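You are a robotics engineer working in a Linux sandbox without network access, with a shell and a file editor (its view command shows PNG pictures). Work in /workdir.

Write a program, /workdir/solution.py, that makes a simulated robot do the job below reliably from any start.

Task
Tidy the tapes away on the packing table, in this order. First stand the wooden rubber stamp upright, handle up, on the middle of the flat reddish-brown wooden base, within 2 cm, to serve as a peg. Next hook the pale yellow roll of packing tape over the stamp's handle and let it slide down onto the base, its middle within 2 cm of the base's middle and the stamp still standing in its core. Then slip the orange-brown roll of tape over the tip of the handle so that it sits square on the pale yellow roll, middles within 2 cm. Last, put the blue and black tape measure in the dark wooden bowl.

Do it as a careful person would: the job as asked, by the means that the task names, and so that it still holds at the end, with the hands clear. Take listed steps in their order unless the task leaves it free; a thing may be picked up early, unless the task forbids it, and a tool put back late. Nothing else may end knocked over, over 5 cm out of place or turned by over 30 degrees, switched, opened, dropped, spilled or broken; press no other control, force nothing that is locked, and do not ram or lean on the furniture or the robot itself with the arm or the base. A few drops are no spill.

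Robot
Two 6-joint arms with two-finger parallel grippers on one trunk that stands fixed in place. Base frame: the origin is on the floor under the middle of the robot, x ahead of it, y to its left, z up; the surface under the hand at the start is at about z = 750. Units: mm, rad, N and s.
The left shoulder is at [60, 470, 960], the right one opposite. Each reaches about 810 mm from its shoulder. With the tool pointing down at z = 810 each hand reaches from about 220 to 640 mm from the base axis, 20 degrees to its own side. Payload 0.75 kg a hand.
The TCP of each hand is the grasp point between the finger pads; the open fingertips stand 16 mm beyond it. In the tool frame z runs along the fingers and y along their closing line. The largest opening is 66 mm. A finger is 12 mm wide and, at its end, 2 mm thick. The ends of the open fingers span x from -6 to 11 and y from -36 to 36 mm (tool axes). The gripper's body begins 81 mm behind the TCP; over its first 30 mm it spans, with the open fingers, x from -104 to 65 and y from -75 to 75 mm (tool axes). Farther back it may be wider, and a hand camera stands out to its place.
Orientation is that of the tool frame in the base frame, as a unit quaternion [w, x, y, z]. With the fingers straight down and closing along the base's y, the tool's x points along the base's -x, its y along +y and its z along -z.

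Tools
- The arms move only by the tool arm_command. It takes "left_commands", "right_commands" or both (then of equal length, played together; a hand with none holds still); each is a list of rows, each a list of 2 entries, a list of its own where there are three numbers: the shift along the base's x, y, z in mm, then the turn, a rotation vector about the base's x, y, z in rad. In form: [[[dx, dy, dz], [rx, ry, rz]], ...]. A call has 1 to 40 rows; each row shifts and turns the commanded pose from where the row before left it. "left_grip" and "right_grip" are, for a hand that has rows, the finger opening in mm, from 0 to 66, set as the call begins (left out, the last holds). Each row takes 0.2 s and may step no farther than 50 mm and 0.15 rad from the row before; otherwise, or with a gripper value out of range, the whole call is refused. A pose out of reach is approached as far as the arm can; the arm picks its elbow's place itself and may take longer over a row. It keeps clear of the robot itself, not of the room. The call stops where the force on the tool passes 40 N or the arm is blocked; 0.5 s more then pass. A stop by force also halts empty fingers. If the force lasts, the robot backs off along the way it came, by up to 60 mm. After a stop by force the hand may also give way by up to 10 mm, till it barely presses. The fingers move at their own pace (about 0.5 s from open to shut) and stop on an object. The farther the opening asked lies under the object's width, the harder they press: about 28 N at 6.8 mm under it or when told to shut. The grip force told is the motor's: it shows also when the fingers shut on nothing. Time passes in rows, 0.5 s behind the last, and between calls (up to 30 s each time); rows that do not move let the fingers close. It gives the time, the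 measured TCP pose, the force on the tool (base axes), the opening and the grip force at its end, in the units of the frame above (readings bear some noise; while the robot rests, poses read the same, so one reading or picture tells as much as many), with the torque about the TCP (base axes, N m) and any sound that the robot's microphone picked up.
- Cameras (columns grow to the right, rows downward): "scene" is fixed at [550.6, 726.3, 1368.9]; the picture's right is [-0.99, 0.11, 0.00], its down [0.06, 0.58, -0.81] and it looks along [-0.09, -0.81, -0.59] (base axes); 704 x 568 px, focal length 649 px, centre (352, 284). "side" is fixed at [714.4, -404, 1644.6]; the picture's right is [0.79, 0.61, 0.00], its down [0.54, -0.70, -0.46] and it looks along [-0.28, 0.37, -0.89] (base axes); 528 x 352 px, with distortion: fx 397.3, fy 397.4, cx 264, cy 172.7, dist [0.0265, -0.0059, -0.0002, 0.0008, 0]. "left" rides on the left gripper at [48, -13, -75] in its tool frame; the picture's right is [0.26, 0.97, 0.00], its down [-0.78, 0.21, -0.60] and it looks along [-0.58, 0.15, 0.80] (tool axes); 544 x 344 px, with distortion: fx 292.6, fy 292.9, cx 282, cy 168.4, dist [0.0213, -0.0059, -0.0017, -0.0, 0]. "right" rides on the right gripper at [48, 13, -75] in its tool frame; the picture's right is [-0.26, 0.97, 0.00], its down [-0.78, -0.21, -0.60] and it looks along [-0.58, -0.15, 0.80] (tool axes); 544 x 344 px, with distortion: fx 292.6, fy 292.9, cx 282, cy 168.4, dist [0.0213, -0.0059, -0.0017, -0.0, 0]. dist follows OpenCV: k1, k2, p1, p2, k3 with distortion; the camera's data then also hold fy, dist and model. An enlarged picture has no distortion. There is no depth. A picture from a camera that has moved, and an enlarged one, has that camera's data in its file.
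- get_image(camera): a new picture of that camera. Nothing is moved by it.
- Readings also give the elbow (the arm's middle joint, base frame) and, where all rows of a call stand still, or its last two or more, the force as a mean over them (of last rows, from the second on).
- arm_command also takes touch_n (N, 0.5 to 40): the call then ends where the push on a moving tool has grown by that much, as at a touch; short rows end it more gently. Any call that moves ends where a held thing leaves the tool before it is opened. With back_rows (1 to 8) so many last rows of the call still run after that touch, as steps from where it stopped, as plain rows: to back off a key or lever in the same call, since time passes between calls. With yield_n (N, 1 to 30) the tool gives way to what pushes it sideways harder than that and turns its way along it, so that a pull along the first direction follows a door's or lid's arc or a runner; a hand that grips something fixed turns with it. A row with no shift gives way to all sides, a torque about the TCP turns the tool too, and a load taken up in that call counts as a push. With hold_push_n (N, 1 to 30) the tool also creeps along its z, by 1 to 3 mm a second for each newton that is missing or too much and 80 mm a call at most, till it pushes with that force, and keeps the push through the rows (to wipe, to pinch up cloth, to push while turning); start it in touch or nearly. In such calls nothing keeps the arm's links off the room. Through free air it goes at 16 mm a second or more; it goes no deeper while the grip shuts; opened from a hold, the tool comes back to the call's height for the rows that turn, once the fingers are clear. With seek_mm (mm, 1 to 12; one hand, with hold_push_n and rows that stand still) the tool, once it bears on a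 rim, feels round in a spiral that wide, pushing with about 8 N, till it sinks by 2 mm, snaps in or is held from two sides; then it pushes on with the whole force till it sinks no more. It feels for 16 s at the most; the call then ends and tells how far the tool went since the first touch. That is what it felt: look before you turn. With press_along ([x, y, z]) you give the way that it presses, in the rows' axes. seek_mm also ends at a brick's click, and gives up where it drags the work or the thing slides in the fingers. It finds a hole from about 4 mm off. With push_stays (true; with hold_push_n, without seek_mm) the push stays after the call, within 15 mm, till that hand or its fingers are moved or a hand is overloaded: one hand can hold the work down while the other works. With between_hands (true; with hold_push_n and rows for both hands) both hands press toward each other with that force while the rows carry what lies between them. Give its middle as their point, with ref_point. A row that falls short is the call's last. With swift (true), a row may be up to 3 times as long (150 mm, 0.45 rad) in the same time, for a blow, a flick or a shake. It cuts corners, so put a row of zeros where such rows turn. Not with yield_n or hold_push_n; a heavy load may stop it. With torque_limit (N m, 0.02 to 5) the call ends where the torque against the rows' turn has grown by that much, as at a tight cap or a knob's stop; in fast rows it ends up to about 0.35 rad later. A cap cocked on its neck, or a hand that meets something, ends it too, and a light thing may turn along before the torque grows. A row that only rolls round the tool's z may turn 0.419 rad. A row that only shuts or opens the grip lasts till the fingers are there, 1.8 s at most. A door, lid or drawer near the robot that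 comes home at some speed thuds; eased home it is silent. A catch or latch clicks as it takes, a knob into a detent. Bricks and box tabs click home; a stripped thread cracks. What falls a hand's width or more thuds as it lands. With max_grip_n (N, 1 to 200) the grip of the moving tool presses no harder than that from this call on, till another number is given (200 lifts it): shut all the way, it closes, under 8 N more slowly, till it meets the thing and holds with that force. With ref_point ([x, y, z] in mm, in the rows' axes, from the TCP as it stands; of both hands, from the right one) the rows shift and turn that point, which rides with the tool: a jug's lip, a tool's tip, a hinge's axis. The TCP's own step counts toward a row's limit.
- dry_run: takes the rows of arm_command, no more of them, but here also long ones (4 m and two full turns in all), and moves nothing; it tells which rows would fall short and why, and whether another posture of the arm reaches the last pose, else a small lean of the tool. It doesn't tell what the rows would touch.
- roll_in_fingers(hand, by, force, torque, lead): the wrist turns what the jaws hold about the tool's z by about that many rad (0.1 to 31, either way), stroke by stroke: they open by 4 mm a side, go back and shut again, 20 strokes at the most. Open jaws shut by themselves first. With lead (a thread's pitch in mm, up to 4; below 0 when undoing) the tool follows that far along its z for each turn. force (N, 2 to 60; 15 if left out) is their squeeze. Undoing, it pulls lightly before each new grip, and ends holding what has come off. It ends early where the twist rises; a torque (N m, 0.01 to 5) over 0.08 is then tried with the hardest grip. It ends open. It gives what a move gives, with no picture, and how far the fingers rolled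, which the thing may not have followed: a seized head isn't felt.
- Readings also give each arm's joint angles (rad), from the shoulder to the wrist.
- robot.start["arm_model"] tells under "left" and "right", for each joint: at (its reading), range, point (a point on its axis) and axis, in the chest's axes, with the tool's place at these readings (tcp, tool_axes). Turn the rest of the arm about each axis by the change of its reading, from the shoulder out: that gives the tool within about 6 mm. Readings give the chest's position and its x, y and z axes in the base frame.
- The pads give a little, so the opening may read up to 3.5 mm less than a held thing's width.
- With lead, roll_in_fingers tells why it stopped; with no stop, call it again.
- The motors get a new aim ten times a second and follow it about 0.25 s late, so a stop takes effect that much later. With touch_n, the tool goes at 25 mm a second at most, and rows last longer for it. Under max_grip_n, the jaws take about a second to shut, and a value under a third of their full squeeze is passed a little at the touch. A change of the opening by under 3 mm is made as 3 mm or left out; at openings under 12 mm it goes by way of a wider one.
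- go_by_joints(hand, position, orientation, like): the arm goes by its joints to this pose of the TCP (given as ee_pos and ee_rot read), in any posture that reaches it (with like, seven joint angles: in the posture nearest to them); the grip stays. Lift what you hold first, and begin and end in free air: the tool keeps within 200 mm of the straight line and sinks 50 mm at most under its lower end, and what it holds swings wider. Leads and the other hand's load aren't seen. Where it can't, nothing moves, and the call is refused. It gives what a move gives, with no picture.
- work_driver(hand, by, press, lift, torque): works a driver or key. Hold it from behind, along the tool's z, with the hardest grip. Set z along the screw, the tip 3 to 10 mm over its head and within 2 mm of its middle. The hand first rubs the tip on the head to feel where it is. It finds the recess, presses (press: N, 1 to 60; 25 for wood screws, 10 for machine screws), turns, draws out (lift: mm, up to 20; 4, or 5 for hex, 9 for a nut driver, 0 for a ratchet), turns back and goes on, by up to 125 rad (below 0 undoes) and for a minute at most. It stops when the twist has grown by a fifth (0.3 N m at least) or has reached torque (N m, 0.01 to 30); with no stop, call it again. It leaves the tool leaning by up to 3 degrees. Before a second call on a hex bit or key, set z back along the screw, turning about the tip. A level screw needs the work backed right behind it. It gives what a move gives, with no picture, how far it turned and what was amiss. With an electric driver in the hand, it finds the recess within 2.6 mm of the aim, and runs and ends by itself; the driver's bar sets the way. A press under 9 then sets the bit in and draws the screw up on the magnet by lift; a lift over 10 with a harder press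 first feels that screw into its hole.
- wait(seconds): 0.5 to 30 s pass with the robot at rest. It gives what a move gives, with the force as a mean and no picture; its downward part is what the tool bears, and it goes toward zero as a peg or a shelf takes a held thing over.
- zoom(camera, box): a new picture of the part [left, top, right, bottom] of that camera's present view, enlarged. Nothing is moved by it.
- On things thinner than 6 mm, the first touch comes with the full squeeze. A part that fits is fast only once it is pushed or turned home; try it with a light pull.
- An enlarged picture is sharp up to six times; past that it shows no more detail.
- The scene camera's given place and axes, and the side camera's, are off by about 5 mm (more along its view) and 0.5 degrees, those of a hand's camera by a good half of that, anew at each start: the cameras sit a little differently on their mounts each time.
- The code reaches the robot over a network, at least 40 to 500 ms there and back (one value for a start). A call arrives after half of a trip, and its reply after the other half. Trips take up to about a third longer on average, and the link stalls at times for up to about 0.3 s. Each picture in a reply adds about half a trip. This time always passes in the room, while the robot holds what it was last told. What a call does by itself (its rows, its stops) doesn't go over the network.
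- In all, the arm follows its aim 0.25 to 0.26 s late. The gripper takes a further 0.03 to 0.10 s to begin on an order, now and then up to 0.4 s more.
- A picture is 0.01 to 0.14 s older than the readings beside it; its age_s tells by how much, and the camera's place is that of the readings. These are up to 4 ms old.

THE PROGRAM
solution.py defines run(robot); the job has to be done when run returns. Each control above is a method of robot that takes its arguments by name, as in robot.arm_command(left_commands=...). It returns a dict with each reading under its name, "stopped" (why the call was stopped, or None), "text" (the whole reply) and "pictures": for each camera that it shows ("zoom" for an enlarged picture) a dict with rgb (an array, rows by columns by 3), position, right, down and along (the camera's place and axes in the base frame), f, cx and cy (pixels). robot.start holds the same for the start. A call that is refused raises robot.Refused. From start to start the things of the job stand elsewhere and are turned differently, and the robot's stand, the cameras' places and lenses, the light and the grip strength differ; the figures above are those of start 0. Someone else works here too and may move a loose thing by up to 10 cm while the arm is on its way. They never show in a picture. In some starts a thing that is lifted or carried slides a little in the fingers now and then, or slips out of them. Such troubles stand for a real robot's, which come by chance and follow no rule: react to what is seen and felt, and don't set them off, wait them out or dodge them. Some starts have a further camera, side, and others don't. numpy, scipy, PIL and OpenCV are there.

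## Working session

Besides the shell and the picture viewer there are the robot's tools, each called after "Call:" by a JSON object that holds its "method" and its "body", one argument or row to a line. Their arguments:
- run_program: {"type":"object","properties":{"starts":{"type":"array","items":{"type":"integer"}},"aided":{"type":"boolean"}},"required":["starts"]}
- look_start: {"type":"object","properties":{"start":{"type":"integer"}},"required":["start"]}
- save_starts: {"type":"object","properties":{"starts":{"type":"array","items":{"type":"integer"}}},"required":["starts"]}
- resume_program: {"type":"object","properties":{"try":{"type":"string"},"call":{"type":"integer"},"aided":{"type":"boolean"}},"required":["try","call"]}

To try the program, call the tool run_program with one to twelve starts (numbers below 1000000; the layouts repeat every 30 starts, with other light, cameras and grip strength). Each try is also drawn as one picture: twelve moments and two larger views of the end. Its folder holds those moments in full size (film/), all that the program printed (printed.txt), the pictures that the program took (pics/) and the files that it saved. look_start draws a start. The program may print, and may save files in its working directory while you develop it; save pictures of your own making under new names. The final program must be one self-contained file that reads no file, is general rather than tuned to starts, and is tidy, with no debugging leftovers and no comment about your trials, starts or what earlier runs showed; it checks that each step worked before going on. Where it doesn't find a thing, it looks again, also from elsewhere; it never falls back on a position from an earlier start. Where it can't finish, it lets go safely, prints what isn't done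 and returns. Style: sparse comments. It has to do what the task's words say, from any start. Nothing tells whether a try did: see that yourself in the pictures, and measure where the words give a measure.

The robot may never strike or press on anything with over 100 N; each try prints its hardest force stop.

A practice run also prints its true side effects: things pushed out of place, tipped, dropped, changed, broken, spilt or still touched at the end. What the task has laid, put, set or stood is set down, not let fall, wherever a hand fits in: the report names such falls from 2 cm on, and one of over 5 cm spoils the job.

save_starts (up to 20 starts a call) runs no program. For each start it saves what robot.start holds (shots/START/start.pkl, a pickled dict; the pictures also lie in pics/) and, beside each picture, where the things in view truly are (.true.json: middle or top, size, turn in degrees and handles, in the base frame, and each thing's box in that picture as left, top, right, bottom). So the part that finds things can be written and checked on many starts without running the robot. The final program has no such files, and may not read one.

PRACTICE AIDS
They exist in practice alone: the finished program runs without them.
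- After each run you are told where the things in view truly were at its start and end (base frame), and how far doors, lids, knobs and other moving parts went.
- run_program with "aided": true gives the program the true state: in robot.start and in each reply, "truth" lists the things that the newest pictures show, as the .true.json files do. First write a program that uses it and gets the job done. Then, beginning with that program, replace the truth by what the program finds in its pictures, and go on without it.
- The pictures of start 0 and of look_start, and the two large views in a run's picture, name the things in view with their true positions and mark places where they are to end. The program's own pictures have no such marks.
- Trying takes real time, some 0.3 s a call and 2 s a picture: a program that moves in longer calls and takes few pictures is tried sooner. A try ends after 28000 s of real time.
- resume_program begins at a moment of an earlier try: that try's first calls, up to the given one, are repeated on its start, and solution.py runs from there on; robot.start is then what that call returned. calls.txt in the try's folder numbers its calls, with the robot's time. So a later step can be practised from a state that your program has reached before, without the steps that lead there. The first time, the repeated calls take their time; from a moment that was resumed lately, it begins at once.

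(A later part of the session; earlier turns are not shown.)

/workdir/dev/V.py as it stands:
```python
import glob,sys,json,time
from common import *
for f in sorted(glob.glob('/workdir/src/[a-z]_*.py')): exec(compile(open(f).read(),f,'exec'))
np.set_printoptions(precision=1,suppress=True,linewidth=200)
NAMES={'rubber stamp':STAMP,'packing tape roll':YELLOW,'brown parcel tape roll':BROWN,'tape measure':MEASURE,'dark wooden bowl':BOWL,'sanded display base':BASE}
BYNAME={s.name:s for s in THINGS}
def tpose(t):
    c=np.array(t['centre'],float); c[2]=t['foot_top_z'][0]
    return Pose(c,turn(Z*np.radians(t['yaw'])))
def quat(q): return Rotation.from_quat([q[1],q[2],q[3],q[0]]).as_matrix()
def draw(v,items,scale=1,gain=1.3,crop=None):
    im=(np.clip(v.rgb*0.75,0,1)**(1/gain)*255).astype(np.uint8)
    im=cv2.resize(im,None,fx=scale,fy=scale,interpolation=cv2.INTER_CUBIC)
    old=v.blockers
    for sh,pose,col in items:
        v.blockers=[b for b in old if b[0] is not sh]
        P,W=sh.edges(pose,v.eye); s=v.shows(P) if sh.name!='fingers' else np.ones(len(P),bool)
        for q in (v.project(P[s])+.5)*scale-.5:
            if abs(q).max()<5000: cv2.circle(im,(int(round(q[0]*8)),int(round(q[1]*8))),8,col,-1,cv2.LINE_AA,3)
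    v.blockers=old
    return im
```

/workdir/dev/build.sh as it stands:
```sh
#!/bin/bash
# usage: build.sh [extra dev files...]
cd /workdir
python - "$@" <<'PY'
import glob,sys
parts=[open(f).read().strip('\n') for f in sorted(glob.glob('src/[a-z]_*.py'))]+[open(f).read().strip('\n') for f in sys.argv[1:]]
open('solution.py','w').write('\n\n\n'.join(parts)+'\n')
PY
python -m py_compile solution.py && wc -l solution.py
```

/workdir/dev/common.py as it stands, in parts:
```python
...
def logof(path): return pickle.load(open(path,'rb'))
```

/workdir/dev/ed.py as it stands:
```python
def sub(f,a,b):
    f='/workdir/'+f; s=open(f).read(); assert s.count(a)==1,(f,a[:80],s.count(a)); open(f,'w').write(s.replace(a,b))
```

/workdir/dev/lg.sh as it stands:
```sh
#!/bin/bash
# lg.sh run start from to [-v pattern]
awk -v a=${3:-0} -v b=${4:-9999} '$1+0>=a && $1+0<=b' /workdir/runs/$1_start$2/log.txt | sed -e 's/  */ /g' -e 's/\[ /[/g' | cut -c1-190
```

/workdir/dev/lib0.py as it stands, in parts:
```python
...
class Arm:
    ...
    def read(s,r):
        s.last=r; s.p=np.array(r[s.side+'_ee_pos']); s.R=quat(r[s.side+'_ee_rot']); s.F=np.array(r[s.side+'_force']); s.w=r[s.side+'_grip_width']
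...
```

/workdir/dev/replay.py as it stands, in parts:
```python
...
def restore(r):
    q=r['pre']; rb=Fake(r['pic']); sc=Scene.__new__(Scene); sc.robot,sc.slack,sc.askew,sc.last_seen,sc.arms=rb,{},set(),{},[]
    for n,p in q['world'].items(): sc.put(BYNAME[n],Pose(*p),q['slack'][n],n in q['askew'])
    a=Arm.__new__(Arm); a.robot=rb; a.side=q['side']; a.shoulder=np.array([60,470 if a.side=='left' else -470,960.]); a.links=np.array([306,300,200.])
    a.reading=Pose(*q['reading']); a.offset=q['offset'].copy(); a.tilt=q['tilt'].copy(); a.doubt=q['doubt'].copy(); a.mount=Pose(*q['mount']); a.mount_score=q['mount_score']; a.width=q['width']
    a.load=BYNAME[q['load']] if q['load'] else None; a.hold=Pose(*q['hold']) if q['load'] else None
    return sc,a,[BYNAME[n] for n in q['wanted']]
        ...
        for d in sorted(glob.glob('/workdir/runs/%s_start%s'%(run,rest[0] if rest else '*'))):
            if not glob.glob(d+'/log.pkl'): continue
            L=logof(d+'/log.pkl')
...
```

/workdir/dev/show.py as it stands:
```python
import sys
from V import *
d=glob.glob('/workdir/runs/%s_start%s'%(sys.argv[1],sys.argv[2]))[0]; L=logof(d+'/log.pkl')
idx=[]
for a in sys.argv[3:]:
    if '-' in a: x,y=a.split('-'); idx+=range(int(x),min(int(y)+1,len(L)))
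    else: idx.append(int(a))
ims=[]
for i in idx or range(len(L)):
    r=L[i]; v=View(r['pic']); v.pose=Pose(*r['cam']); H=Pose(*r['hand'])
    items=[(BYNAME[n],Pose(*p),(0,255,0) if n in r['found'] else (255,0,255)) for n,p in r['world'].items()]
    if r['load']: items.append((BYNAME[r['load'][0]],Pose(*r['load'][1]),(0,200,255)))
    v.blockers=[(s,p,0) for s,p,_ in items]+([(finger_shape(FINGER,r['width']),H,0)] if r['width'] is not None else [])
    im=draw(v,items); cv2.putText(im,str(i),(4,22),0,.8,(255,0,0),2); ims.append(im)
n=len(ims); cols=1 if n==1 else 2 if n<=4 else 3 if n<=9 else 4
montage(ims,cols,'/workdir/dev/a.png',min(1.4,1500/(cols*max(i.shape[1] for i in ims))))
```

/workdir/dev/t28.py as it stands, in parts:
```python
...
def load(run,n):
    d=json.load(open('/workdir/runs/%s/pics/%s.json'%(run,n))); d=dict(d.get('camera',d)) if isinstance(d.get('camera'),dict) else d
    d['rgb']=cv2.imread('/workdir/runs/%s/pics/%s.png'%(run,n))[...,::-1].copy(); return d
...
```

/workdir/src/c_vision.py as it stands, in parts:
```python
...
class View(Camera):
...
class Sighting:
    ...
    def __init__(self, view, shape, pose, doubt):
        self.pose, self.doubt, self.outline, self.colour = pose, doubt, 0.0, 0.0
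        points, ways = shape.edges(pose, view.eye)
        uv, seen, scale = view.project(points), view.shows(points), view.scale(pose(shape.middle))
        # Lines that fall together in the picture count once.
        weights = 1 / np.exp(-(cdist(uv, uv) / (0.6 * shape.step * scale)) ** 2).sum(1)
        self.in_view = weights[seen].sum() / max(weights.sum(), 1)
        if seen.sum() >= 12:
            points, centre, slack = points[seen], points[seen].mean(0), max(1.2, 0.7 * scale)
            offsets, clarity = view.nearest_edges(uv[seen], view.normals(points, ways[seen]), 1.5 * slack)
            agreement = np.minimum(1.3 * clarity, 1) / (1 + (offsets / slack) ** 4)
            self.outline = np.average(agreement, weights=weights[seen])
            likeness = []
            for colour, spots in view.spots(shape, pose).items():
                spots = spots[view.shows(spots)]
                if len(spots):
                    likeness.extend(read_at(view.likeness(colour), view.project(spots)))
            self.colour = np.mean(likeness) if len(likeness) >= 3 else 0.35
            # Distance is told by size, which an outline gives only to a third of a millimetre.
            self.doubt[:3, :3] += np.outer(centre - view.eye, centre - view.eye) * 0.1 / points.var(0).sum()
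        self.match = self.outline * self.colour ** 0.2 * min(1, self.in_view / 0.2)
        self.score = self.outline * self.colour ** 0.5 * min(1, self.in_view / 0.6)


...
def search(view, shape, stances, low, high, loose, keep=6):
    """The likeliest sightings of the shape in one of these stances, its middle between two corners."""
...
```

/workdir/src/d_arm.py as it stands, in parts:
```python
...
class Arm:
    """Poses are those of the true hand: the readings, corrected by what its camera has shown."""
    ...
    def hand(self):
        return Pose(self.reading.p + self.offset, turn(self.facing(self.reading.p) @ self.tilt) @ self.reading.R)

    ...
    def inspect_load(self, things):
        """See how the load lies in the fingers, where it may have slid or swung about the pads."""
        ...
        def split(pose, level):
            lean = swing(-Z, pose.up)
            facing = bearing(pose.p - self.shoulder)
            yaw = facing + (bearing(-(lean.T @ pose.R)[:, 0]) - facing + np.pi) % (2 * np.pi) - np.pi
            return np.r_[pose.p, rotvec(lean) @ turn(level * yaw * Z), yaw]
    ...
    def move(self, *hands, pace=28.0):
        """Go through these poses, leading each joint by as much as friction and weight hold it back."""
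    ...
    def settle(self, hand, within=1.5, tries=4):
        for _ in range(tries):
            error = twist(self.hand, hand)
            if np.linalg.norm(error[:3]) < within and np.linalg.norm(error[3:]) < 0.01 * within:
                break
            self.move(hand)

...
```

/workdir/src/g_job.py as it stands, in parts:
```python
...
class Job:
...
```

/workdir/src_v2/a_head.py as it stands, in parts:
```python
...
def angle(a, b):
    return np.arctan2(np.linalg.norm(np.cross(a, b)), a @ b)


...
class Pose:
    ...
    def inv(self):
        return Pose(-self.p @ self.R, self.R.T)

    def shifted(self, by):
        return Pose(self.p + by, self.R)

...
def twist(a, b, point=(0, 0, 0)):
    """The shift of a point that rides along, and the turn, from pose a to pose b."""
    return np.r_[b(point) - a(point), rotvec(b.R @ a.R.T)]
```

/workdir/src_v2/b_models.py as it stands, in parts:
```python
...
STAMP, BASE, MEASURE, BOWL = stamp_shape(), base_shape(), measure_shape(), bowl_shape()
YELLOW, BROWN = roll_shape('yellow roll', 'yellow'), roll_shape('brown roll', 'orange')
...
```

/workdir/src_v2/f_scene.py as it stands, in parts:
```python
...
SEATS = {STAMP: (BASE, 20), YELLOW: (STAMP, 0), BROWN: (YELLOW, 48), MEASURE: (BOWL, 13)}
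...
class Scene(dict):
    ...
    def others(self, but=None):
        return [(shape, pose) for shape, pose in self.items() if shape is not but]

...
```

View /workdir/dev/a.png

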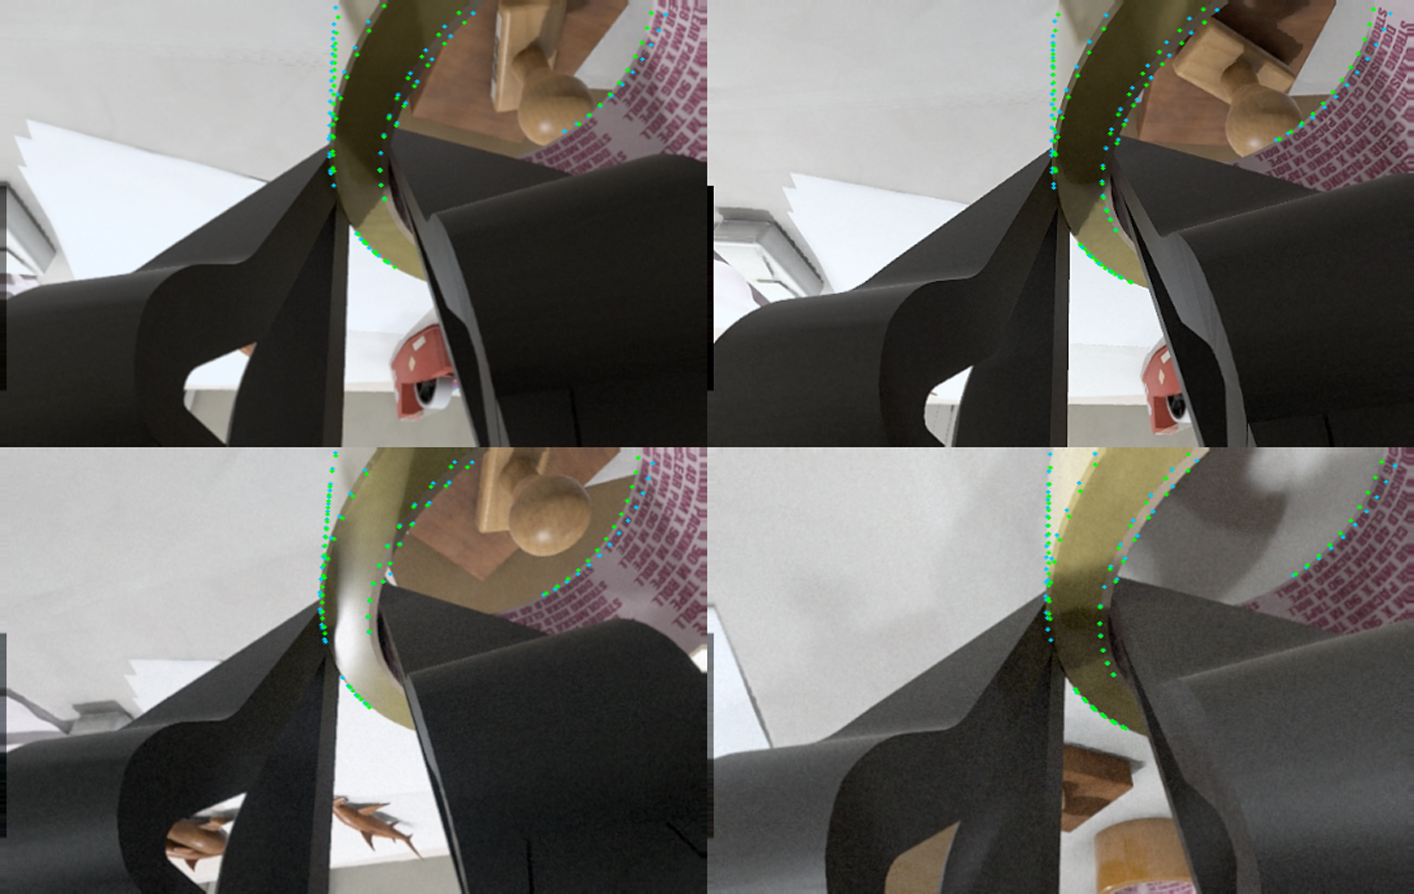

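```bash
cd /workdir/dev; cat > x_shallow.py <<'E'
_seen=set(); _pick=Job.pick; _now=[None]
def _p(job,shape,seats):
    _now[0]=shape; return _pick(job,shape,seats)
Job.pick=_p
_grip=Arm.grip
def _g(arm,opening):
    s=_now[0]
    if opening==0 and s not in _seen and s is not STAMP:
        _seen.add(s); h=arm.hand.shifted({YELLOW:15,BROWN:18,MEASURE:28}[s]*Z); arm.move(h,pace=8); arm.settle(h)
    return _grip(arm,opening)
Arm.grip=_g
E
./build.sh dev/x_debug.py dev/x_shallow.py
```

```text
1561 solution.py
```

Call:
{"method": "run_program", "body": {
  "starts": [317,334,351],
  "aided": true
}}

```text
start 317: the program ran to its end; ended at 419 s after 178 calls; force stops 0; side effects: none; picture: runs/026_start317/film.png
truly, at the start (base frame, mm): rubber stamp middle [462.0, -245.0, 789.0], turned 90.0 degrees; sanded display base middle [422.0, 3.0, 760.0], turned -103.0 degrees; packing tape roll middle [347.0, -176.0, 774.0], turned -103.0 degrees; brown parcel tape roll middle [433.0, 134.0, 774.0], turned 103.0 degrees; tape measure middle [419.0, 372.0, 783.0], turned -14.0 degrees; wood bowl top [554.0, 316.0, 757.0], turned 10.0 degrees; dark wooden bowl middle [554.0, 316.0, 778.0], turned 10.0 degrees; dark red pen middle [577.0, 63.0, 757.0], turned 78.0 degrees
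truly, at the end (base frame, mm): rubber stamp middle [425.0, 5.0, 809.0], turned 44.0 degrees; sanded display base middle [422.0, 3.0, 760.0], turned -103.0 degrees; packing tape roll middle [426.0, 7.0, 794.0], turned 148.0 degrees; brown parcel tape roll middle [423.0, 6.0, 842.0], turned -166.0 degrees; tape measure middle [551.0, 316.0, 801.0], turned -151.0 degrees; wood bowl top [551.0, 316.0, 757.0], turned 7.0 degrees; dark wooden bowl middle [551.0, 316.0, 778.0], turned 7.0 degrees; pale pink wrapping sheet middle [632.0, -480.0, 755.0], its own corners [[753.0, -549.0, 751.0], [743.0, -393.0, 763.0], [512.0, -411.0, 758.0], [522.0, -565.0, 756.0]], 100% lying open
Trying again: the yellow roll has slid to the fingertips.
Trying again: the brown roll has slid to the fingertips.
Trying again: the tape measure has slid to the fingertips.
All done.

start 334: the program ran to its end; ended at 395 s after 178 calls; force stops 0; side effects: none; picture: runs/026_start334/film.png
truly, at the start (base frame, mm): rubber stamp middle [364.0, -389.0, 789.0], turned 90.0 degrees; sanded display base middle [429.0, -21.0, 760.0], turned -75.0 degrees; packing tape roll middle [329.0, -177.0, 774.0], turned -89.0 degrees; brown parcel tape roll middle [359.0, 129.0, 774.0], turned -135.0 degrees; tape measure middle [467.0, 369.0, 783.0], turned -172.0 degrees; wood bowl top [555.0, 258.0, 757.0], turned -72.0 degrees; dark wooden bowl middle [555.0, 258.0, 778.0], turned -72.0 degrees; dark red pen middle [577.0, 13.0, 757.0], turned 78.0 degrees
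truly, at the end (base frame, mm): rubber stamp middle [432.0, -19.0, 809.0], turned -148.0 degrees; sanded display base middle [429.0, -21.0, 760.0], turned -75.0 degrees; packing tape roll middle [434.0, -18.0, 794.0], turned 159.0 degrees; brown parcel tape roll middle [435.0, -17.0, 842.0], turned -10.0 degrees; tape measure middle [553.0, 257.0, 801.0], turned 25.0 degrees; carving wrapped in paper middle [624.0, -414.0, 766.0], turned 174.0 degrees; dark wooden bowl middle [553.0, 258.0, 778.0], turned -73.0 degrees
Trying again: the right arm stopped in row 5 (right hand): the held thing left the tool; the commanded pose is now the measured one.
Trying again: the brown roll has slid to the fingertips.
Trying again: the tape measure has slid to the fingertips.
All done.

start 351: the program ran to its end; ended at 339 s after 178 calls; force stops 0; side effects: none; picture: runs/026_start351/film.png
truly, at the start (base frame, mm): rubber stamp middle [415.0, -264.0, 789.0], turned 90.0 degrees; sanded display base middle [351.0, 56.0, 760.0], turned 89.0 degrees; packing tape roll middle [316.0, -139.0, 774.0], turned -49.0 degrees; brown parcel tape roll middle [360.0, 178.0, 774.0], turned -74.0 degrees; tape measure middle [327.0, 476.0, 783.0], turned 99.0 degrees; wood bowl top [521.0, 277.0, 757.0], turned 179.0 degrees; dark wooden bowl middle [521.0, 277.0, 778.0], turned 179.0 degrees; dark red pen middle [577.0, 63.0, 757.0], turned 78.0 degrees; white wrapping sheet middle [697.0, -119.0, 751.0], its own corners [[767.0, -359.0, 751.0], [886.0, 44.0, 751.0], [627.0, 121.0, 752.0], [508.0, -282.0, 750.0]], 100% lying open
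truly, at the end (base frame, mm): rubber stamp middle [354.0, 55.0, 809.0], turned -165.0 degrees; sanded display base middle [351.0, 56.0, 760.0], turned 89.0 degrees; packing tape roll middle [357.0, 55.0, 794.0], turned -130.0 degrees; brown parcel tape roll middle [356.0, 57.0, 842.0], turned -68.0 degrees; tape measure middle [521.0, 276.0, 801.0], turned 54.0 degrees; wood bowl top [521.0, 276.0, 757.0], turned 180.0 degrees; dark wooden bowl middle [521.0, 276.0, 778.0], turned 180.0 degrees
Trying again: the yellow roll has slid to the fingertips.
Trying again: the brown roll has slid to the fingertips.
Trying again: the tape measure has slid to the fingertips.
All done.
```

```bash
cd /workdir/dev; ./build.sh dev/x_debug.py; cat > stat.py <<'E'
# per start: troubles, final true offsets, largest relative errors, pushes
import sys,glob,re,pickle,numpy as np
for run in sys.argv[1:]:
  for d in sorted(glob.glob('/workdir/runs/%s_start*'%run)):
    L=open(d+'/log.txt').read().split('\n'); rel=[]
    for l in L:
        m=re.search(r'REL dist (\d+) err \[(.*?)\]',l)
        if m:
            e=np.array([float(x) for x in m.group(2).split()])
            if np.linalg.norm(e)>8: rel.append('%s:%s@%s'%(l[:3],np.linalg.norm(e).round(),m.group(1)))
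    F=[np.linalg.norm([float(x) for x in re.search(r'F \[(.*?)\]',l).group(1).split()]) for l in L if ' mv ' in l]
    print(d[-3:],'Fmax %.0f'%max(F),'hunts',sum(' hunt ' in l for l in L),'NO',sum('NO-' in l for l in L),*rel)
E
```

```text
1548 solution.py
```

Call:
{"method": "run_program", "body": {
  "starts": [400,406,410,411,416,414,394,407,403,409,415,417],
  "aided": true
}}

```text
start 400: the program ran to its end; ended at 313 s after 134 calls; force stops 0; side effects: none; picture: runs/027_start400/film.png
truly, at the start (base frame, mm): rubber stamp middle [484.0, -366.0, 789.0], turned 90.0 degrees; sanded display base middle [411.0, -6.0, 760.0], turned 85.0 degrees; packing tape roll middle [327.0, -130.0, 774.0], turned -169.0 degrees; brown parcel tape roll middle [377.0, 171.0, 774.0], turned -152.0 degrees; tape measure middle [333.0, 340.0, 783.0], turned -108.0 degrees; wood bowl top [558.0, 230.0, 757.0], turned 160.0 degrees; dark wooden bowl middle [558.0, 230.0, 778.0], turned 160.0 degrees; dark red pen middle [577.0, 13.0, 757.0], turned 78.0 degrees
truly, at the end (base frame, mm): rubber stamp middle [416.0, -1.0, 809.0], turned 76.0 degrees; sanded display base middle [411.0, -6.0, 760.0], turned 85.0 degrees; packing tape roll middle [416.0, -1.0, 794.0], turned 116.0 degrees; brown parcel tape roll middle [416.0, 0.0, 842.0], turned 135.0 degrees; tape measure middle [554.0, 230.0, 801.0], turned -150.0 degrees; wood bowl top [554.0, 230.0, 757.0], turned 160.0 degrees; carving wrapped in paper middle [624.0, -414.0, 766.0], turned 174.0 degrees; pale pink wrapping sheet middle [632.0, -530.0, 755.0], its own corners [[753.0, -599.0, 751.0], [743.0, -443.0, 763.0], [512.0, -461.0, 758.0], [522.0, -615.0, 756.0]], 100%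 lying open
Trying again: the brown roll has been lost from sight.
All done.

start 406: the program ran to its end; ended at 412 s after 164 calls; force stops 0; side effects: none; picture: runs/027_start406/film.png
truly, at the start (base frame, mm): rubber stamp middle [422.0, -376.0, 789.0], turned 90.0 degrees; sanded display base middle [464.0, -45.0, 760.0], turned 131.0 degrees; packing tape roll middle [393.0, -196.0, 774.0], turned 11.0 degrees; brown parcel tape roll middle [419.0, 109.0, 774.0], turned 148.0 degrees; tape measure middle [438.0, 241.0, 783.0], turned 144.0 degrees; wood bowl top [578.0, 235.0, 757.0], turned 150.0 degrees; dark wooden bowl middle [578.0, 235.0, 778.0], turned 150.0 degrees; dark red pen middle [627.0, 13.0, 757.0], turned 78.0 degrees
truly, at the end (base frame, mm): rubber stamp middle [470.0, -46.0, 809.0], turned -165.0 degrees; sanded display base middle [464.0, -45.0, 760.0], turned 131.0 degrees; packing tape roll middle [474.0, -45.0, 794.0], turned -69.0 degrees; brown parcel tape roll middle [470.0, -48.0, 842.0], turned -84.0 degrees; tape measure middle [580.0, 235.0, 801.0], turned 26.0 degrees
Trying again: the right arm stopped in row 5 (right hand): the held thing left the tool; the commanded pose is now the measured one.
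Trying again: the right arm stopped in row 5 (right hand): the held thing left the tool; the commanded pose is now the measured one.
Trying again: the brown roll is not where it was.
All done.

start 410: the program ran to its end; ended at 275 s after 133 calls; force stops 0; side effects: none; picture: runs/027_start410/film.png
truly, at the start (base frame, mm): rubber stamp middle [386.0, -242.0, 789.0], turned 90.0 degrees; sanded display base middle [441.0, -55.0, 760.0], turned 94.0 degrees; packing tape roll middle [470.0, -180.0, 774.0], turned 90.0 degrees; brown parcel tape roll middle [343.0, 89.0, 774.0], turned 73.0 degrees; tape measure middle [482.0, 265.0, 783.0], turned 44.0 degrees; wood bowl top [623.0, 181.0, 757.0], turned -2.0 degrees; dark wooden bowl middle [623.0, 181.0, 778.0], turned -2.0 degrees; dark red pen middle [627.0, 13.0, 757.0], turned 78.0 degrees
truly, at the end (base frame, mm): rubber stamp middle [442.0, -54.0, 809.0], turned 165.0 degrees; sanded display base middle [441.0, -55.0, 760.0], turned 94.0 degrees; packing tape roll middle [443.0, -51.0, 794.0], turned 84.0 degrees; brown parcel tape roll middle [445.0, -48.0, 842.0], turned 106.0 degrees; tape measure middle [631.0, 179.0, 801.0], turned 151.0 degrees
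Trying again: the tape measure has slid to the fingertips.
All done.

start 411: the program ran to its end; ended at 304 s after 123 calls; force stops 0; side effects: none; picture: runs/027_start411/film.png
truly, at the start (base frame, mm): rubber stamp middle [415.0, -264.0, 789.0], turned 90.0 degrees; sanded display base middle [351.0, 56.0, 760.0], turned 89.0 degrees; packing tape roll middle [316.0, -139.0, 774.0], turned -49.0 degrees; brown parcel tape roll middle [360.0, 178.0, 774.0], turned -74.0 degrees; tape measure middle [327.0, 476.0, 783.0], turned 99.0 degrees; wood bowl top [521.0, 277.0, 757.0], turned 179.0 degrees; dark wooden bowl middle [521.0, 277.0, 778.0], turned 179.0 degrees; dark red pen middle [577.0, 63.0, 757.0], turned 78.0 degrees
truly, at the end (base frame, mm): rubber stamp middle [348.0, 59.0, 809.0], turned 2.0 degrees; sanded display base middle [351.0, 56.0, 760.0], turned 89.0 degrees; packing tape roll middle [349.0, 59.0, 794.0], turned -150.0 degrees; brown parcel tape roll middle [348.0, 61.0, 842.0], turned -84.0 degrees; tape measure middle [521.0, 277.0, 801.0], turned 54.0 degrees; wood bowl top [522.0, 277.0, 757.0], turned 180.0 degrees; dark wooden bowl middle [522.0, 277.0, 778.0], turned 180.0 degrees
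All done.

start 416: the program ran to its end; ended at 308 s after 128 calls; force stops 0; side effects: none; picture: runs/027_start416/film.png
truly, at the start (base frame, mm): rubber stamp middle [289.0, -282.0, 789.0], turned 90.0 degrees; sanded display base middle [338.0, 28.0, 760.0], turned 103.0 degrees; packing tape roll middle [400.0, -106.0, 774.0], turned 5.0 degrees; brown parcel tape roll middle [425.0, 179.0, 774.0], turned -166.0 degrees; tape measure middle [513.0, 395.0, 783.0], turned 128.0 degrees; wood bowl top [572.0, 201.0, 757.0], turned 176.0 degrees; dark wooden bowl middle [572.0, 201.0, 778.0], turned 176.0 degrees; dark red pen middle [577.0, 63.0, 757.0], turned 78.0 degrees; white wrapping sheet middle [697.0, -119.0, 751.0], its own corners [[767.0, -359.0, 751.0], [886.0, 44.0, 751.0], [627.0, 121.0, 752.0], [508.0, -282.0, 750.0]], 100% lying open; white wrapping sheet middle [706.0, -128.0, 751.0], its own corners [[786.0, -364.0, 751.0], [888.0, 43.0, 751.0], [626.0, 108.0, 751.0], [524.0, -299.0, 750.0]], 100% lying open; white wrapping sheet middle [715.0, -122.0, 750.0], its own corners [[805.0, -355.0, 750.0], [889.0, 57.0, 750.0], [625.0, 111.0, 750.0], [541.0, -301.0, 750.0]], 100% lying open
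truly, at the end (base frame, mm): rubber stamp middle [342.0, 30.0, 809.0], turned 17.0 degrees; sanded display base middle [338.0, 28.0, 760.0], turned 103.0 degrees; packing tape roll middle [344.0, 31.0, 794.0], turned -10.0 degrees; brown parcel tape roll middle [344.0, 34.0, 842.0], turned -170.0 degrees; tape measure middle [583.0, 206.0, 801.0], turned 160.0 degrees; wood bowl top [582.0, 206.0, 757.0], turned 172.0 degrees
Trying again: the tape measure is not where it was.
Trying again: the tape measure lies otherwise than it seemed.
All done.

start 414: the program ran to its end; ended at 278 s after 125 calls; force stops 0; side effects: none; picture: runs/027_start414/film.png
truly, at the start (base frame, mm): rubber stamp middle [381.0, -255.0, 789.0], turned 90.0 degrees; sanded display base middle [466.0, -19.0, 760.0], turned 43.0 degrees; packing tape roll middle [489.0, -189.0, 774.0], turned 148.0 degrees; brown parcel tape roll middle [349.0, 150.0, 774.0], turned 20.0 degrees; tape measure middle [360.0, 411.0, 783.0], turned -102.0 degrees; wood bowl top [676.0, 157.0, 757.0], turned -69.0 degrees; dark red pen middle [627.0, 13.0, 757.0], turned 78.0 degrees; dark wooden bowl middle [676.0, 157.0, 778.0], turned -69.0 degrees
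truly, at the end (base frame, mm): rubber stamp middle [464.0, -20.0, 809.0], turned -14.0 degrees; sanded display base middle [466.0, -19.0, 760.0], turned 43.0 degrees; packing tape roll middle [465.0, -19.0, 794.0], turned 146.0 degrees; brown parcel tape roll middle [466.0, -19.0, 842.0], turned 159.0 degrees; tape measure middle [676.0, 157.0, 801.0], turned -24.0 degrees; wood bowl top [676.0, 157.0, 757.0], turned -69.0 degrees
All done.

start 394: the program ran to its end; ended at 307 s after 134 calls; force stops 0; side effects: none; picture: runs/027_start394/film.png
truly, at the start (base frame, mm): rubber stamp middle [364.0, -389.0, 789.0], turned 90.0 degrees; sanded display base middle [429.0, -21.0, 760.0], turned -75.0 degrees; packing tape roll middle [329.0, -177.0, 774.0], turned -89.0 degrees; brown parcel tape roll middle [359.0, 129.0, 774.0], turned -135.0 degrees; tape measure middle [467.0, 369.0, 783.0], turned -172.0 degrees; wood bowl top [555.0, 258.0, 757.0], turned -72.0 degrees; dark wooden bowl middle [555.0, 258.0, 778.0], turned -72.0 degrees; dark red pen middle [577.0, 13.0, 757.0], turned 78.0 degrees
truly, at the end (base frame, mm): rubber stamp middle [433.0, -20.0, 809.0], turned -134.0 degrees; sanded display base middle [429.0, -21.0, 760.0], turned -75.0 degrees; packing tape roll middle [436.0, -18.0, 794.0], turned 177.0 degrees; brown parcel tape roll middle [436.0, -18.0, 842.0], turned -28.0 degrees; tape measure middle [555.0, 258.0, 801.0], turned 24.0 degrees; wood bowl top [555.0, 258.0, 757.0], turned -72.0 degrees; dark wooden bowl middle [555.0, 258.0, 778.0], turned -72.0 degrees; carving wrapped in paper middle [625.0, -413.0, 766.0], turned 174.0 degrees
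Trying again: the brown roll has been lost from sight.
All done.

start 407: the program ran to its end; ended at 280 s after 132 calls; force stops 0; side effects: none; picture: runs/027_start407/film.png
truly, at the start (base frame, mm): rubber stamp middle [462.0, -245.0, 789.0], turned 90.0 degrees; sanded display base middle [422.0, 3.0, 760.0], turned -103.0 degrees; packing tape roll middle [347.0, -176.0, 774.0], turned -103.0 degrees; brown parcel tape roll middle [433.0, 134.0, 774.0], turned 103.0 degrees; tape measure middle [419.0, 372.0, 783.0], turned -14.0 degrees; wood bowl top [554.0, 316.0, 757.0], turned 10.0 degrees; dark red pen middle [577.0, 63.0, 757.0], turned 78.0 degrees; dark wooden bowl middle [554.0, 316.0, 778.0], turned 10.0 degrees; white wrapping sheet middle [697.0, -119.0, 751.0], its own corners [[767.0, -359.0, 751.0], [886.0, 44.0, 751.0], [627.0, 121.0, 752.0], [508.0, -282.0, 750.0]], 100% lying open; white wrapping sheet middle [706.0, -128.0, 751.0], its own corners [[786.0, -364.0, 751.0], [888.0, 43.0, 751.0], [626.0, 108.0, 751.0], [524.0, -299.0, 750.0]], 100% lying open; carving wrapped in paper middle [624.0, -364.0, 766.0], turned 174.0 degrees
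truly, at the end (base frame, mm): rubber stamp middle [425.0, 5.0, 809.0], turned 179.0 degrees; sanded display base middle [422.0, 3.0, 760.0], turned -103.0 degrees; packing tape roll middle [426.0, 4.0, 794.0], turned 159.0 degrees; brown parcel tape roll middle [422.0, 4.0, 842.0], turned 179.0 degrees; tape measure middle [550.0, 314.0, 801.0], turned -133.0 degrees; wood bowl top [549.0, 314.0, 757.0], turned 9.0 degrees; dark wooden bowl middle [549.0, 314.0, 778.0], turned 9.0 degrees
Trying again: the brown roll has been lost from sight.
All done.

start 403: the program ran to its end; ended at 267 s after 119 calls; force stops 0; side effects: none; picture: runs/027_start403/film.png
truly, at the start (base frame, mm): rubber stamp middle [327.0, -337.0, 789.0], turned 90.0 degrees; sanded display base middle [389.0, -8.0, 760.0], turned -84.0 degrees; packing tape roll middle [386.0, -129.0, 774.0], turned 11.0 degrees; brown parcel tape roll middle [326.0, 129.0, 774.0], turned -140.0 degrees; tape measure middle [296.0, 378.0, 783.0], turned -162.0 degrees; wood bowl top [561.0, 415.0, 757.0], turned -26.0 degrees; dark wooden bowl middle [561.0, 415.0, 778.0], turned -26.0 degrees; dark red pen middle [577.0, 63.0, 757.0], turned 78.0 degrees
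truly, at the end (base frame, mm): rubber stamp middle [395.0, -6.0, 809.0], turned 14.0 degrees; sanded display base middle [389.0, -8.0, 760.0], turned -84.0 degrees; packing tape roll middle [397.0, -6.0, 794.0], turned -17.0 degrees; brown parcel tape roll middle [395.0, -4.0, 842.0], turned -68.0 degrees; tape measure middle [561.0, 414.0, 801.0], turned 34.0 degrees; wood bowl top [561.0, 414.0, 757.0], turned -26.0 degrees; dark wooden bowl middle [561.0, 414.0, 778.0], turned -26.0 degrees
All done.

start 409: the program ran to its end; ended at 312 s after 125 calls; force stops 0; side effects: none; picture: runs/027_start409/film.png
truly, at the start (base frame, mm): rubber stamp middle [470.0, -398.0, 789.0], turned 90.0 degrees; sanded display base middle [419.0, -14.0, 760.0], turned 67.0 degrees; packing tape roll middle [373.0, -244.0, 774.0], turned 74.0 degrees; brown parcel tape roll middle [457.0, 241.0, 774.0], turned -3.0 degrees; tape measure middle [315.0, 266.0, 783.0], turned -46.0 degrees; wood bowl top [622.0, 283.0, 757.0], turned -168.0 degrees; dark wooden bowl middle [622.0, 283.0, 778.0], turned -168.0 degrees; dark red pen middle [627.0, 13.0, 757.0], turned 78.0 degrees
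truly, at the end (base frame, mm): rubber stamp middle [423.0, -11.0, 809.0], turned -148.0 degrees; sanded display base middle [419.0, -14.0, 760.0], turned 67.0 degrees; packing tape roll middle [422.0, -10.0, 794.0], turned -18.0 degrees; brown parcel tape roll middle [421.0, -10.0, 842.0], turned 48.0 degrees; tape measure middle [624.0, 283.0, 801.0], turned -165.0 degrees; wood bowl top [623.0, 283.0, 757.0], turned -169.0 degrees
All done.

start 415: the program ran to its end; ended at 365 s after 161 calls; force stops 0; side effects: none; picture: runs/027_start415/film.png
truly, at the start (base frame, mm): rubber stamp middle [360.0, -461.0, 789.0], turned 90.0 degrees; sanded display base middle [415.0, -94.0, 760.0], turned 145.0 degrees; packing tape roll middle [404.0, -259.0, 774.0], turned 31.0 degrees; brown parcel tape roll middle [404.0, 171.0, 774.0], turned -86.0 degrees; tape measure middle [301.0, 154.0, 783.0], turned -42.0 degrees; wood bowl top [570.0, 223.0, 757.0], turned 77.0 degrees; dark wooden bowl middle [570.0, 223.0, 778.0], turned 77.0 degrees; dark red pen middle [577.0, -37.0, 757.0], turned 78.0 degrees
truly, at the end (base frame, mm): rubber stamp middle [414.0, -94.0, 809.0], turned 135.0 degrees; sanded display base middle [415.0, -94.0, 760.0], turned 145.0 degrees; packing tape roll middle [412.0, -91.0, 794.0], turned -1.0 degrees; brown parcel tape roll middle [407.0, -89.0, 842.0], turned 2.0 degrees; tape measure middle [574.0, 222.0, 801.0], turned -163.0 degrees; wood bowl top [575.0, 222.0, 757.0], turned 78.0 degrees; carving wrapped in paper middle [625.0, -463.0, 766.0], turned 174.0 degrees
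Trying again: the brown roll did not go all the way down.
All done.

start 417: the program ran to its end; ended at 293 s after 122 calls; force stops 0; side effects: none; picture: runs/027_start417/film.png
truly, at the start (base frame, mm): rubber stamp middle [525.0, -193.0, 789.0], turned 90.0 degrees; sanded display base middle [425.0, -53.0, 760.0], turned -85.0 degrees; packing tape roll middle [352.0, -208.0, 774.0], turned -112.0 degrees; brown parcel tape roll middle [312.0, 114.0, 774.0], turned -126.0 degrees; tape measure middle [547.0, 362.0, 783.0], turned -17.0 degrees; wood bowl top [549.0, 163.0, 757.0], turned -122.0 degrees; dark wooden bowl middle [549.0, 163.0, 778.0], turned -122.0 degrees; dark red pen middle [627.0, 13.0, 757.0], turned 78.0 degrees
truly, at the end (base frame, mm): rubber stamp middle [428.0, -48.0, 809.0], turned 61.0 degrees; sanded display base middle [425.0, -53.0, 760.0], turned -85.0 degrees; packing tape roll middle [429.0, -49.0, 794.0], turned 169.0 degrees; brown parcel tape roll middle [427.0, -51.0, 842.0], turned -105.0 degrees; tape measure middle [548.0, 163.0, 801.0], turned -20.0 degrees; wood bowl top [549.0, 163.0, 757.0], turned -122.0 degrees
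All done.
```

```bash
cd /workdir/dev; mv stat.py stats1.py; python stats1.py 027; f(){ n=$(grep -m1 "$2" ../runs/027_start$1/log.txt | cut -c1-3); n=$((10#$n)); ./lg.sh 027 $1 $((n-$3)) $((n+$4)) | grep -v "$5" | cut -c1-150; echo ----; }; f 410 fingertips 8 0 ' mv '; f 415 "all the way" 14 14 'XX' | grep -v 'mv . [0-9][0-9] '; f 416 "not where" 1 7 ' mv '
```

```text
394 Fmax 32 hunts 4 NO 2
400 Fmax 27 hunts 4 NO 2
403 Fmax 27 hunts 1 NO 0
406 Fmax 30 hunts 5 NO 1
407 Fmax 27 hunts 3 NO 2
409 Fmax 30 hunts 1 NO 0
410 Fmax 31 hunts 2 NO 0
411 Fmax 31 hunts 1 NO 0
414 Fmax 32 hunts 1 NO 0
415 Fmax 28 hunts 0 NO 0
416 Fmax 27 hunts 3 NO 0 110:9.0@75
417 Fmax 25 hunts 2 NO 0
096 #23 tape 0.85/0.99/0.45 | dtilt [0.6 -0.9 -0.7] doff [-0.1 0.1 1.3]
098 TRUE tape [483, 264, 784] yaw 43 tilt 1 foot 750
099 TRUE tape [483, 267, 785] yaw 42 tilt 3 foot 750
100 #24 | dtilt [0. 0. 0.] doff [0. 0. 0.]
100 load [19.7 -1.4 37.7] d [13.4 -1.4 26.5] tilt 2.2 0.80/0.98/0.55
101 TRUE tape [485, 263, 784] yaw 45 tilt 1 foot 750
104 TROUBLE the tape measure has slid to the fingertips
104 RECOVER
----
072 mv l 6 [-7 5 -63] -> [418.7 130.1 782.9] F [5 -3 5] w 35.1 
073 mv l 2 [5 -2 4] -> [421.2 129.2 783.7] F [-19 11 4] w 35.1 
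074 mv l 3 [0 0 0] -> [421.4 129.1 784. ] F [-9 5 4] w 14.0 
074 TRUE brown [408, 172, 775] yaw -91 tilt 2 foot 750
075 mv l 5 [6 -4 52] -> [422.6 129.1 812.7] F [-2 2 -9] w 14.0 
075 TRUE brown [409, 172, 803] yaw -90 tilt 2 foot 777
076 #17 | dtilt [0. 0. 0.] doff [0. 0. 0.]
076 load [11.8 -45. 9.8] d [1.1 -1.1 -3.2] tilt 15.4 0.80/0.82/0.20
076 STOPOVERS brown roll
076 PLACE left
077 mv l 6 [-3 1 78] -> [425.6 128. 891. ] F [-3 1 -9] w 13.7 
077 TRUE brown [412, 172, 881] yaw -90 tilt 2 foot 855
078 mv l 5 [-6 45 -26] -> [423.2 168.6 889.3] F [3 -2 2] w 13.7 
078 TRUE brown [406, 207, 878] yaw -86 tilt 18 foot 834
079 mv l 4 [5 1 -54] -> [424.5 171.2 835.7] F [-4 2 3] w 13.7 
079 TRUE brown [407, 209, 825] yaw -86 tilt 18 foot 781
080 #18 | dtilt [0. 0. 0.] doff [0. 0. 0.]
080 load [18.6 -44.9 6.2] d [6.9 0.1 -3.5] tilt 0.7 0.85/0.54/0.22
081 mv l 2 [-5 -8 21] -> [419.1 168.5 839.5] F [21 -8 -8] w 13.7 
081 TRUE brown [401, 206, 829] yaw -85 tilt 18 foot 785
082 mv l 7 [-2 0 -59] -> [416.7 166.4 798.3] F [-17 8 6] w 13.7 
082 TRUE brown [399, 204, 788] yaw -85 tilt 18 foot 744
083 #19 | dtilt [0. 0. 0.] doff [0. 0. 0.]
083 load [8.7 -45.7 8.3] d [-9.9 -0.8 2. ] tilt 3.7 0.80/0.46/0.17
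084 mv l 3 [9 5 -4] -> [422.9 166.4 798.6] F [-16 6 10] w 13.7 
084 TRUE brown [406, 204, 787] yaw -85 tilt 17 foot 744
085 mv l 5 [1 4 -20] -> [428.3 162.2 795.4] F [-15 2 24] w 14.0 
085 TRUE brown [409, 200, 788] yaw -83 tilt 18 foot 746
085 TRUE bowl [575, 222, 778] yaw 78 tilt 0 foot 750
086 mv l 2 [3 -7 16] -> [429.2 161.9 795.5] F [11 -5 11] w 14.0 
086 TROUBLE the brown roll did not go all the way down
086 RECOVER
087 TRUE brown [411, 200, 873] yaw -81 tilt 25 foot 823
087 STOPOVERS brown roll
087 PLACE left
088 mv l 2 [-11 6 -7] -> [425. 169.9 885.7] F [19 -9 -6] w 12.9 
088 TRUE brown [404, 207, 872] yaw -81 tilt 25 foot 822
089 mv l 5 [0 0 -75] -> [423.1 169.8 829.9] F [-6 4 3] w 12.9 
089 TRUE brown [402, 206, 818] yaw -81 tilt 25 foot 767
090 #20 | dtilt [0. 0. 0.] doff [0. 0. 0.]
090 load [14.3 -45.6 11.5] d [5.6 0.1 3.2] tilt 20.0 0.74/0.58/0.25
091 mv l 6 [-3 -5 20] -> [417.8 166.2 831.6] F [19 -10 -8] w 12.9 
091 TRUE brown [400, 207, 819] yaw -84 tilt 5 foot 789
092 mv l 6 [-5 1 -54] -> [414.6 166.6 795.5] F [-2 4 3] w 12.9 
092 TRUE brown [397, 207, 783] yaw -82 tilt 5 foot 754
093 #21 | dtilt [0. 0. 0.] doff [0. 0. 0.]
093 load [14.4 -45.9 12. ] d [0.1 -0.3 0.5] tilt 0.8 0.73/0.73/0.25
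094 mv l 2 [7 -1 5] -> [418.6 165.1 797.4] F [-18 8 2] w 12.9 
094 TRUE brown [401, 205, 784] yaw -83 tilt 5 foot 755
095 mv l 4 [0 -1 -16] -> [419.9 163.6 789.7] F [-14 8 10] w 12.9 
095 TRUE brown [402, 204, 778] yaw -82 tilt 5 foot 749
096 mv l 2 [1 -1 7] -> [420.1 163.4 789.8] F [-17 8 4] w 12.9 
097 mv l 3 [0 0 0] -> [421.3 163.1 789.6] F [-1 0 2] w 21.8 
097 TRUE brown [402, 203, 774] yaw -82 tilt 0 foot 750
098 mv l 8 [5 -3 76] -> [423.1 162.5 848. ] F [-3 1 -8] w 21.8 
098 INSPECT brown roll
099 mv l 3 [0 0 0] -> [423.9 162.3 850.3] F [5 -3 -8] w 65.9 
100 mv l 2 [0 0 9] -> [424. 162.4 856.3] F [-3 2 -8] w 65.9 
----
093 hunt tape 0 tape ~95 [513 404 782]
093 #22 tape ~ 0.75/0.82/0.58 | dtilt [-0.5 -0.5 0.1] doff [2.5 -2.3 2.5]
093 TROUBLE the tape measure is not where it was
093 RECOVER
093 PICK tape measure
096 hunt tape 0.6385465402728892 tape [525 390 784]
096 #23 tape 0.70/0.87/1.00 | dtilt [0.6 0.5 0. ] doff [0.9 -1.1 -0.8]
096 TROUBLE the tape measure lies otherwise than it seemed
096 RECOVER
096 PICK tape measure
099 #24 tape 0.68/0.87/1.00 | dtilt [0.1 0.3 -0.6] doff [1.9 -2.6 -1.8]
----
```

```bash
cd /workdir/dev; export OMP_NUM_THREADS=1; ./lg.sh 027 415 62 71 | cut -c1-150; python show.py 027 415 15-20
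```

```text
062 mv r 21 [-59 -317 150] -> [287.9 -481.7 1051.4] F [0 2 -10] w 65.9 
063 mv l 3 [0 0 0] -> [289.9 489.7 1052.3] F [1 -1 0] w 65.9 
064 mv l 32 [207 -269 -179] -> [494.9 223.9 869.8] F [-23 7 1] w 65.9 
065 mv l 2 [3 -3 26] -> [497.2 221. 878.5] F [16 -4 -6] w 65.9 
066 #15 brown 0.82/0.86/0.80 tape 0.89/0.94/0.39 | dtilt [-3.3 -0.9 -0.6] doff [5.8 1.5 6.6]
067 mv l 3 [0 0 0] -> [497.4 220.7 879.7] F [5 0 -5] w 35.1 
068 mv l 8 [-73 -95 -57] -> [425.6 128.1 841.1] F [-12 8 3] w 35.1 
069 mv l 3 [0 -3 -20] -> [424.9 124.5 819.6] F [-20 13 2] w 35.1 
070 #16 brown 0.90/0.94/0.30 | dtilt [-0.2 0.5 -1. ] doff [3.5 -3. -0.4]
071 mv l 2 [1 3 22] -> [423.1 127.1 825.2] F [22 -14 -5] w 35.1 
```

View /workdir/dev/a.png

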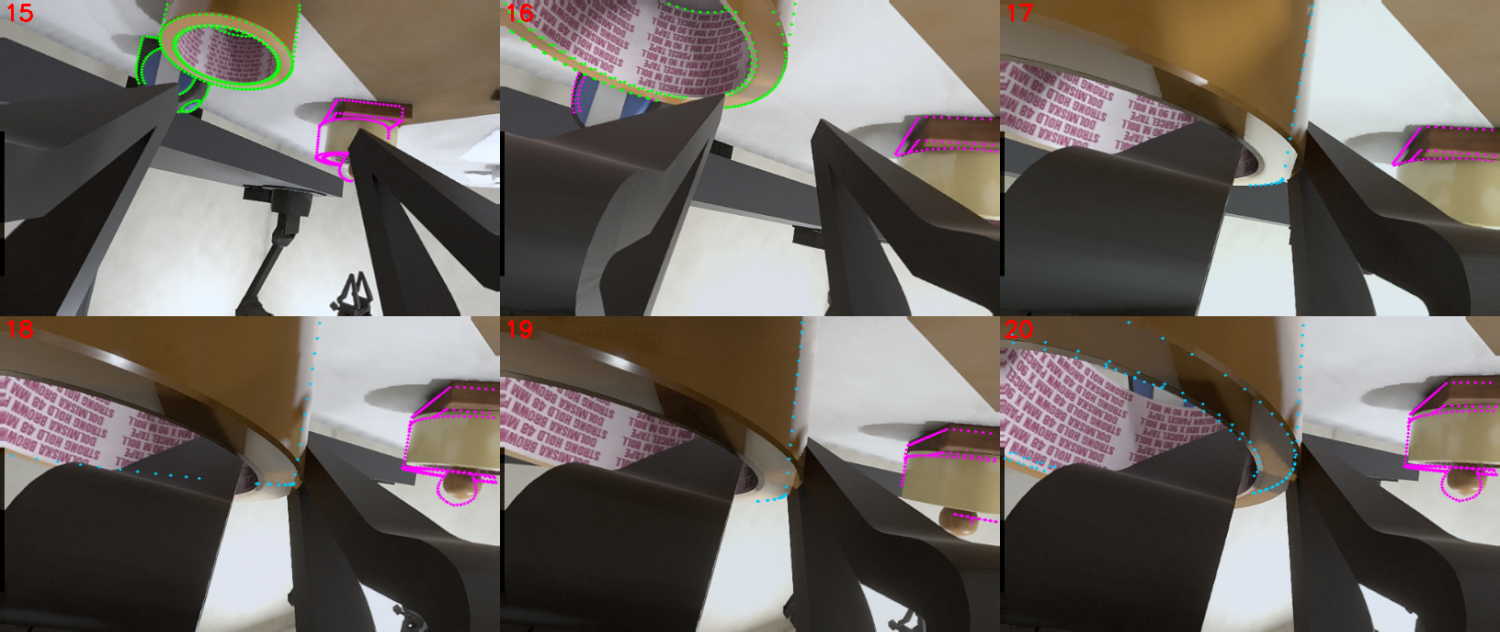

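```bash
cd /workdir/dev; export OMP_NUM_THREADS=1; python - <<'E'
from ed import sub
sub('src/c_vision.py',"""        self.in_view = weights[seen].sum() / max(weights.sum(), 1)
""","""        self.length = weights[seen].sum()
        self.in_view = self.length / max(weights.sum(), 1)
""")
E
cat > t32.py <<'E'
# cache load-fit candidates
from replay import *
import pickle
out=[]; f0=fit; C=[]
def fit2(*a,**k):
    s=f0(*a,**k); C.append(s); return s
Arm.inspect_load.__globals__['fit']=fit2
for arg in sys.argv[2:]:
  for d in sorted(glob.glob('/workdir/runs/%s_start*'%arg)):
    L=logof(d+'/log.pkl')
    for i,r in enumerate(L):
        if not r['side'] or not r['load']: continue
        sc,a,w=restore(r); a.view=View(r['pic']); pre=a.hold; C.clear(); a.inspect_load(sc.others()); m=a.load.middle; hand=a.hand; H=Pose(*r['hand'])
        T=r['truth']; sup=SEATS[a.load][0]; ref=None
        if sup.name in r['found'] and sup.name in T: ref=np.array(T[a.load.name]['centre'])-T[sup.name]['centre']+Pose(*r['world'][sup.name])(sup.middle)
        rows=[]
        for s in C:
            h=hand.inv()@s.pose; P=H@h
            rows.append([s.outline,s.colour,s.length,np.linalg.norm(twist(pre,h,m)*[1,1,1,40,40,40]),np.degrees(angle(P.up,Z))-T[a.load.name]['tilt'],np.linalg.norm(P(m)-ref) if ref is not None else np.nan,*h(m)])
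        out.append((d[-12:].replace('_start',':')+':%d'%i,a.load.name,np.array(rows)))
pickle.dump(out,open(sys.argv[1],'wb')); print(len(out))
E
timeout 570 python t32.py cand1.pkl 027 021 022; python - <<'E'
import pickle,numpy as np
np.set_printoptions(precision=2,suppress=True,linewidth=200)
for k,n,R in pickle.load(open('/workdir/dev/cand1.pkl','rb')):
    if k in('027:415:17','027:415:18'):
        m=R[:,3]/200-R[:,0]*R[:,1]**.2; print(k); print(R[np.argsort(m)[:7]])
E
```

```text
520
027:415:17
[[  0.8    0.82  13.47  11.32  13.38    nan  11.77 -45.01   9.78]
 [  0.8    0.82  13.48  11.71  13.58    nan  12.14 -45.16   9.09]
 [  0.79   0.81  12.97  11.72  13.58    nan  12.12 -45.14   9.12]
 [  0.79   0.8   13.35  10.87  13.11    nan  11.09 -44.79  10.51]
 [  0.73   0.82  15.92   6.79   6.67    nan  10.7  -44.84  10.02]
 [  0.79   0.66  13.14  12.19  13.41    nan  12.91 -45.51   8.12]
 [  0.69   0.68  31.73   1.26  -0.56    nan   9.86 -44.02  13.07]]
027:415:18
[[  0.85   0.54  16.81   7.75 -17.26    nan  18.64 -44.92   6.25]
 [  0.76   0.56  12.79   5.86 -15.65    nan  16.27 -44.5    6.44]
 [  0.79   0.46  12.61   7.38 -15.52    nan  17.23 -45.02   5.09]
 [  0.79   0.45  12.63   7.28 -15.48    nan  17.22 -44.94   5.25]
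 [  0.76   0.49  13.54   6.75 -17.26    nan  17.95 -44.59   7.24]
 [  0.76   0.49  13.78   6.39 -14.18    nan   6.24 -44.93  11.33]
 [  0.78   0.45  12.61   8.01 -14.63    nan  17.76 -45.03   4.98]]
```

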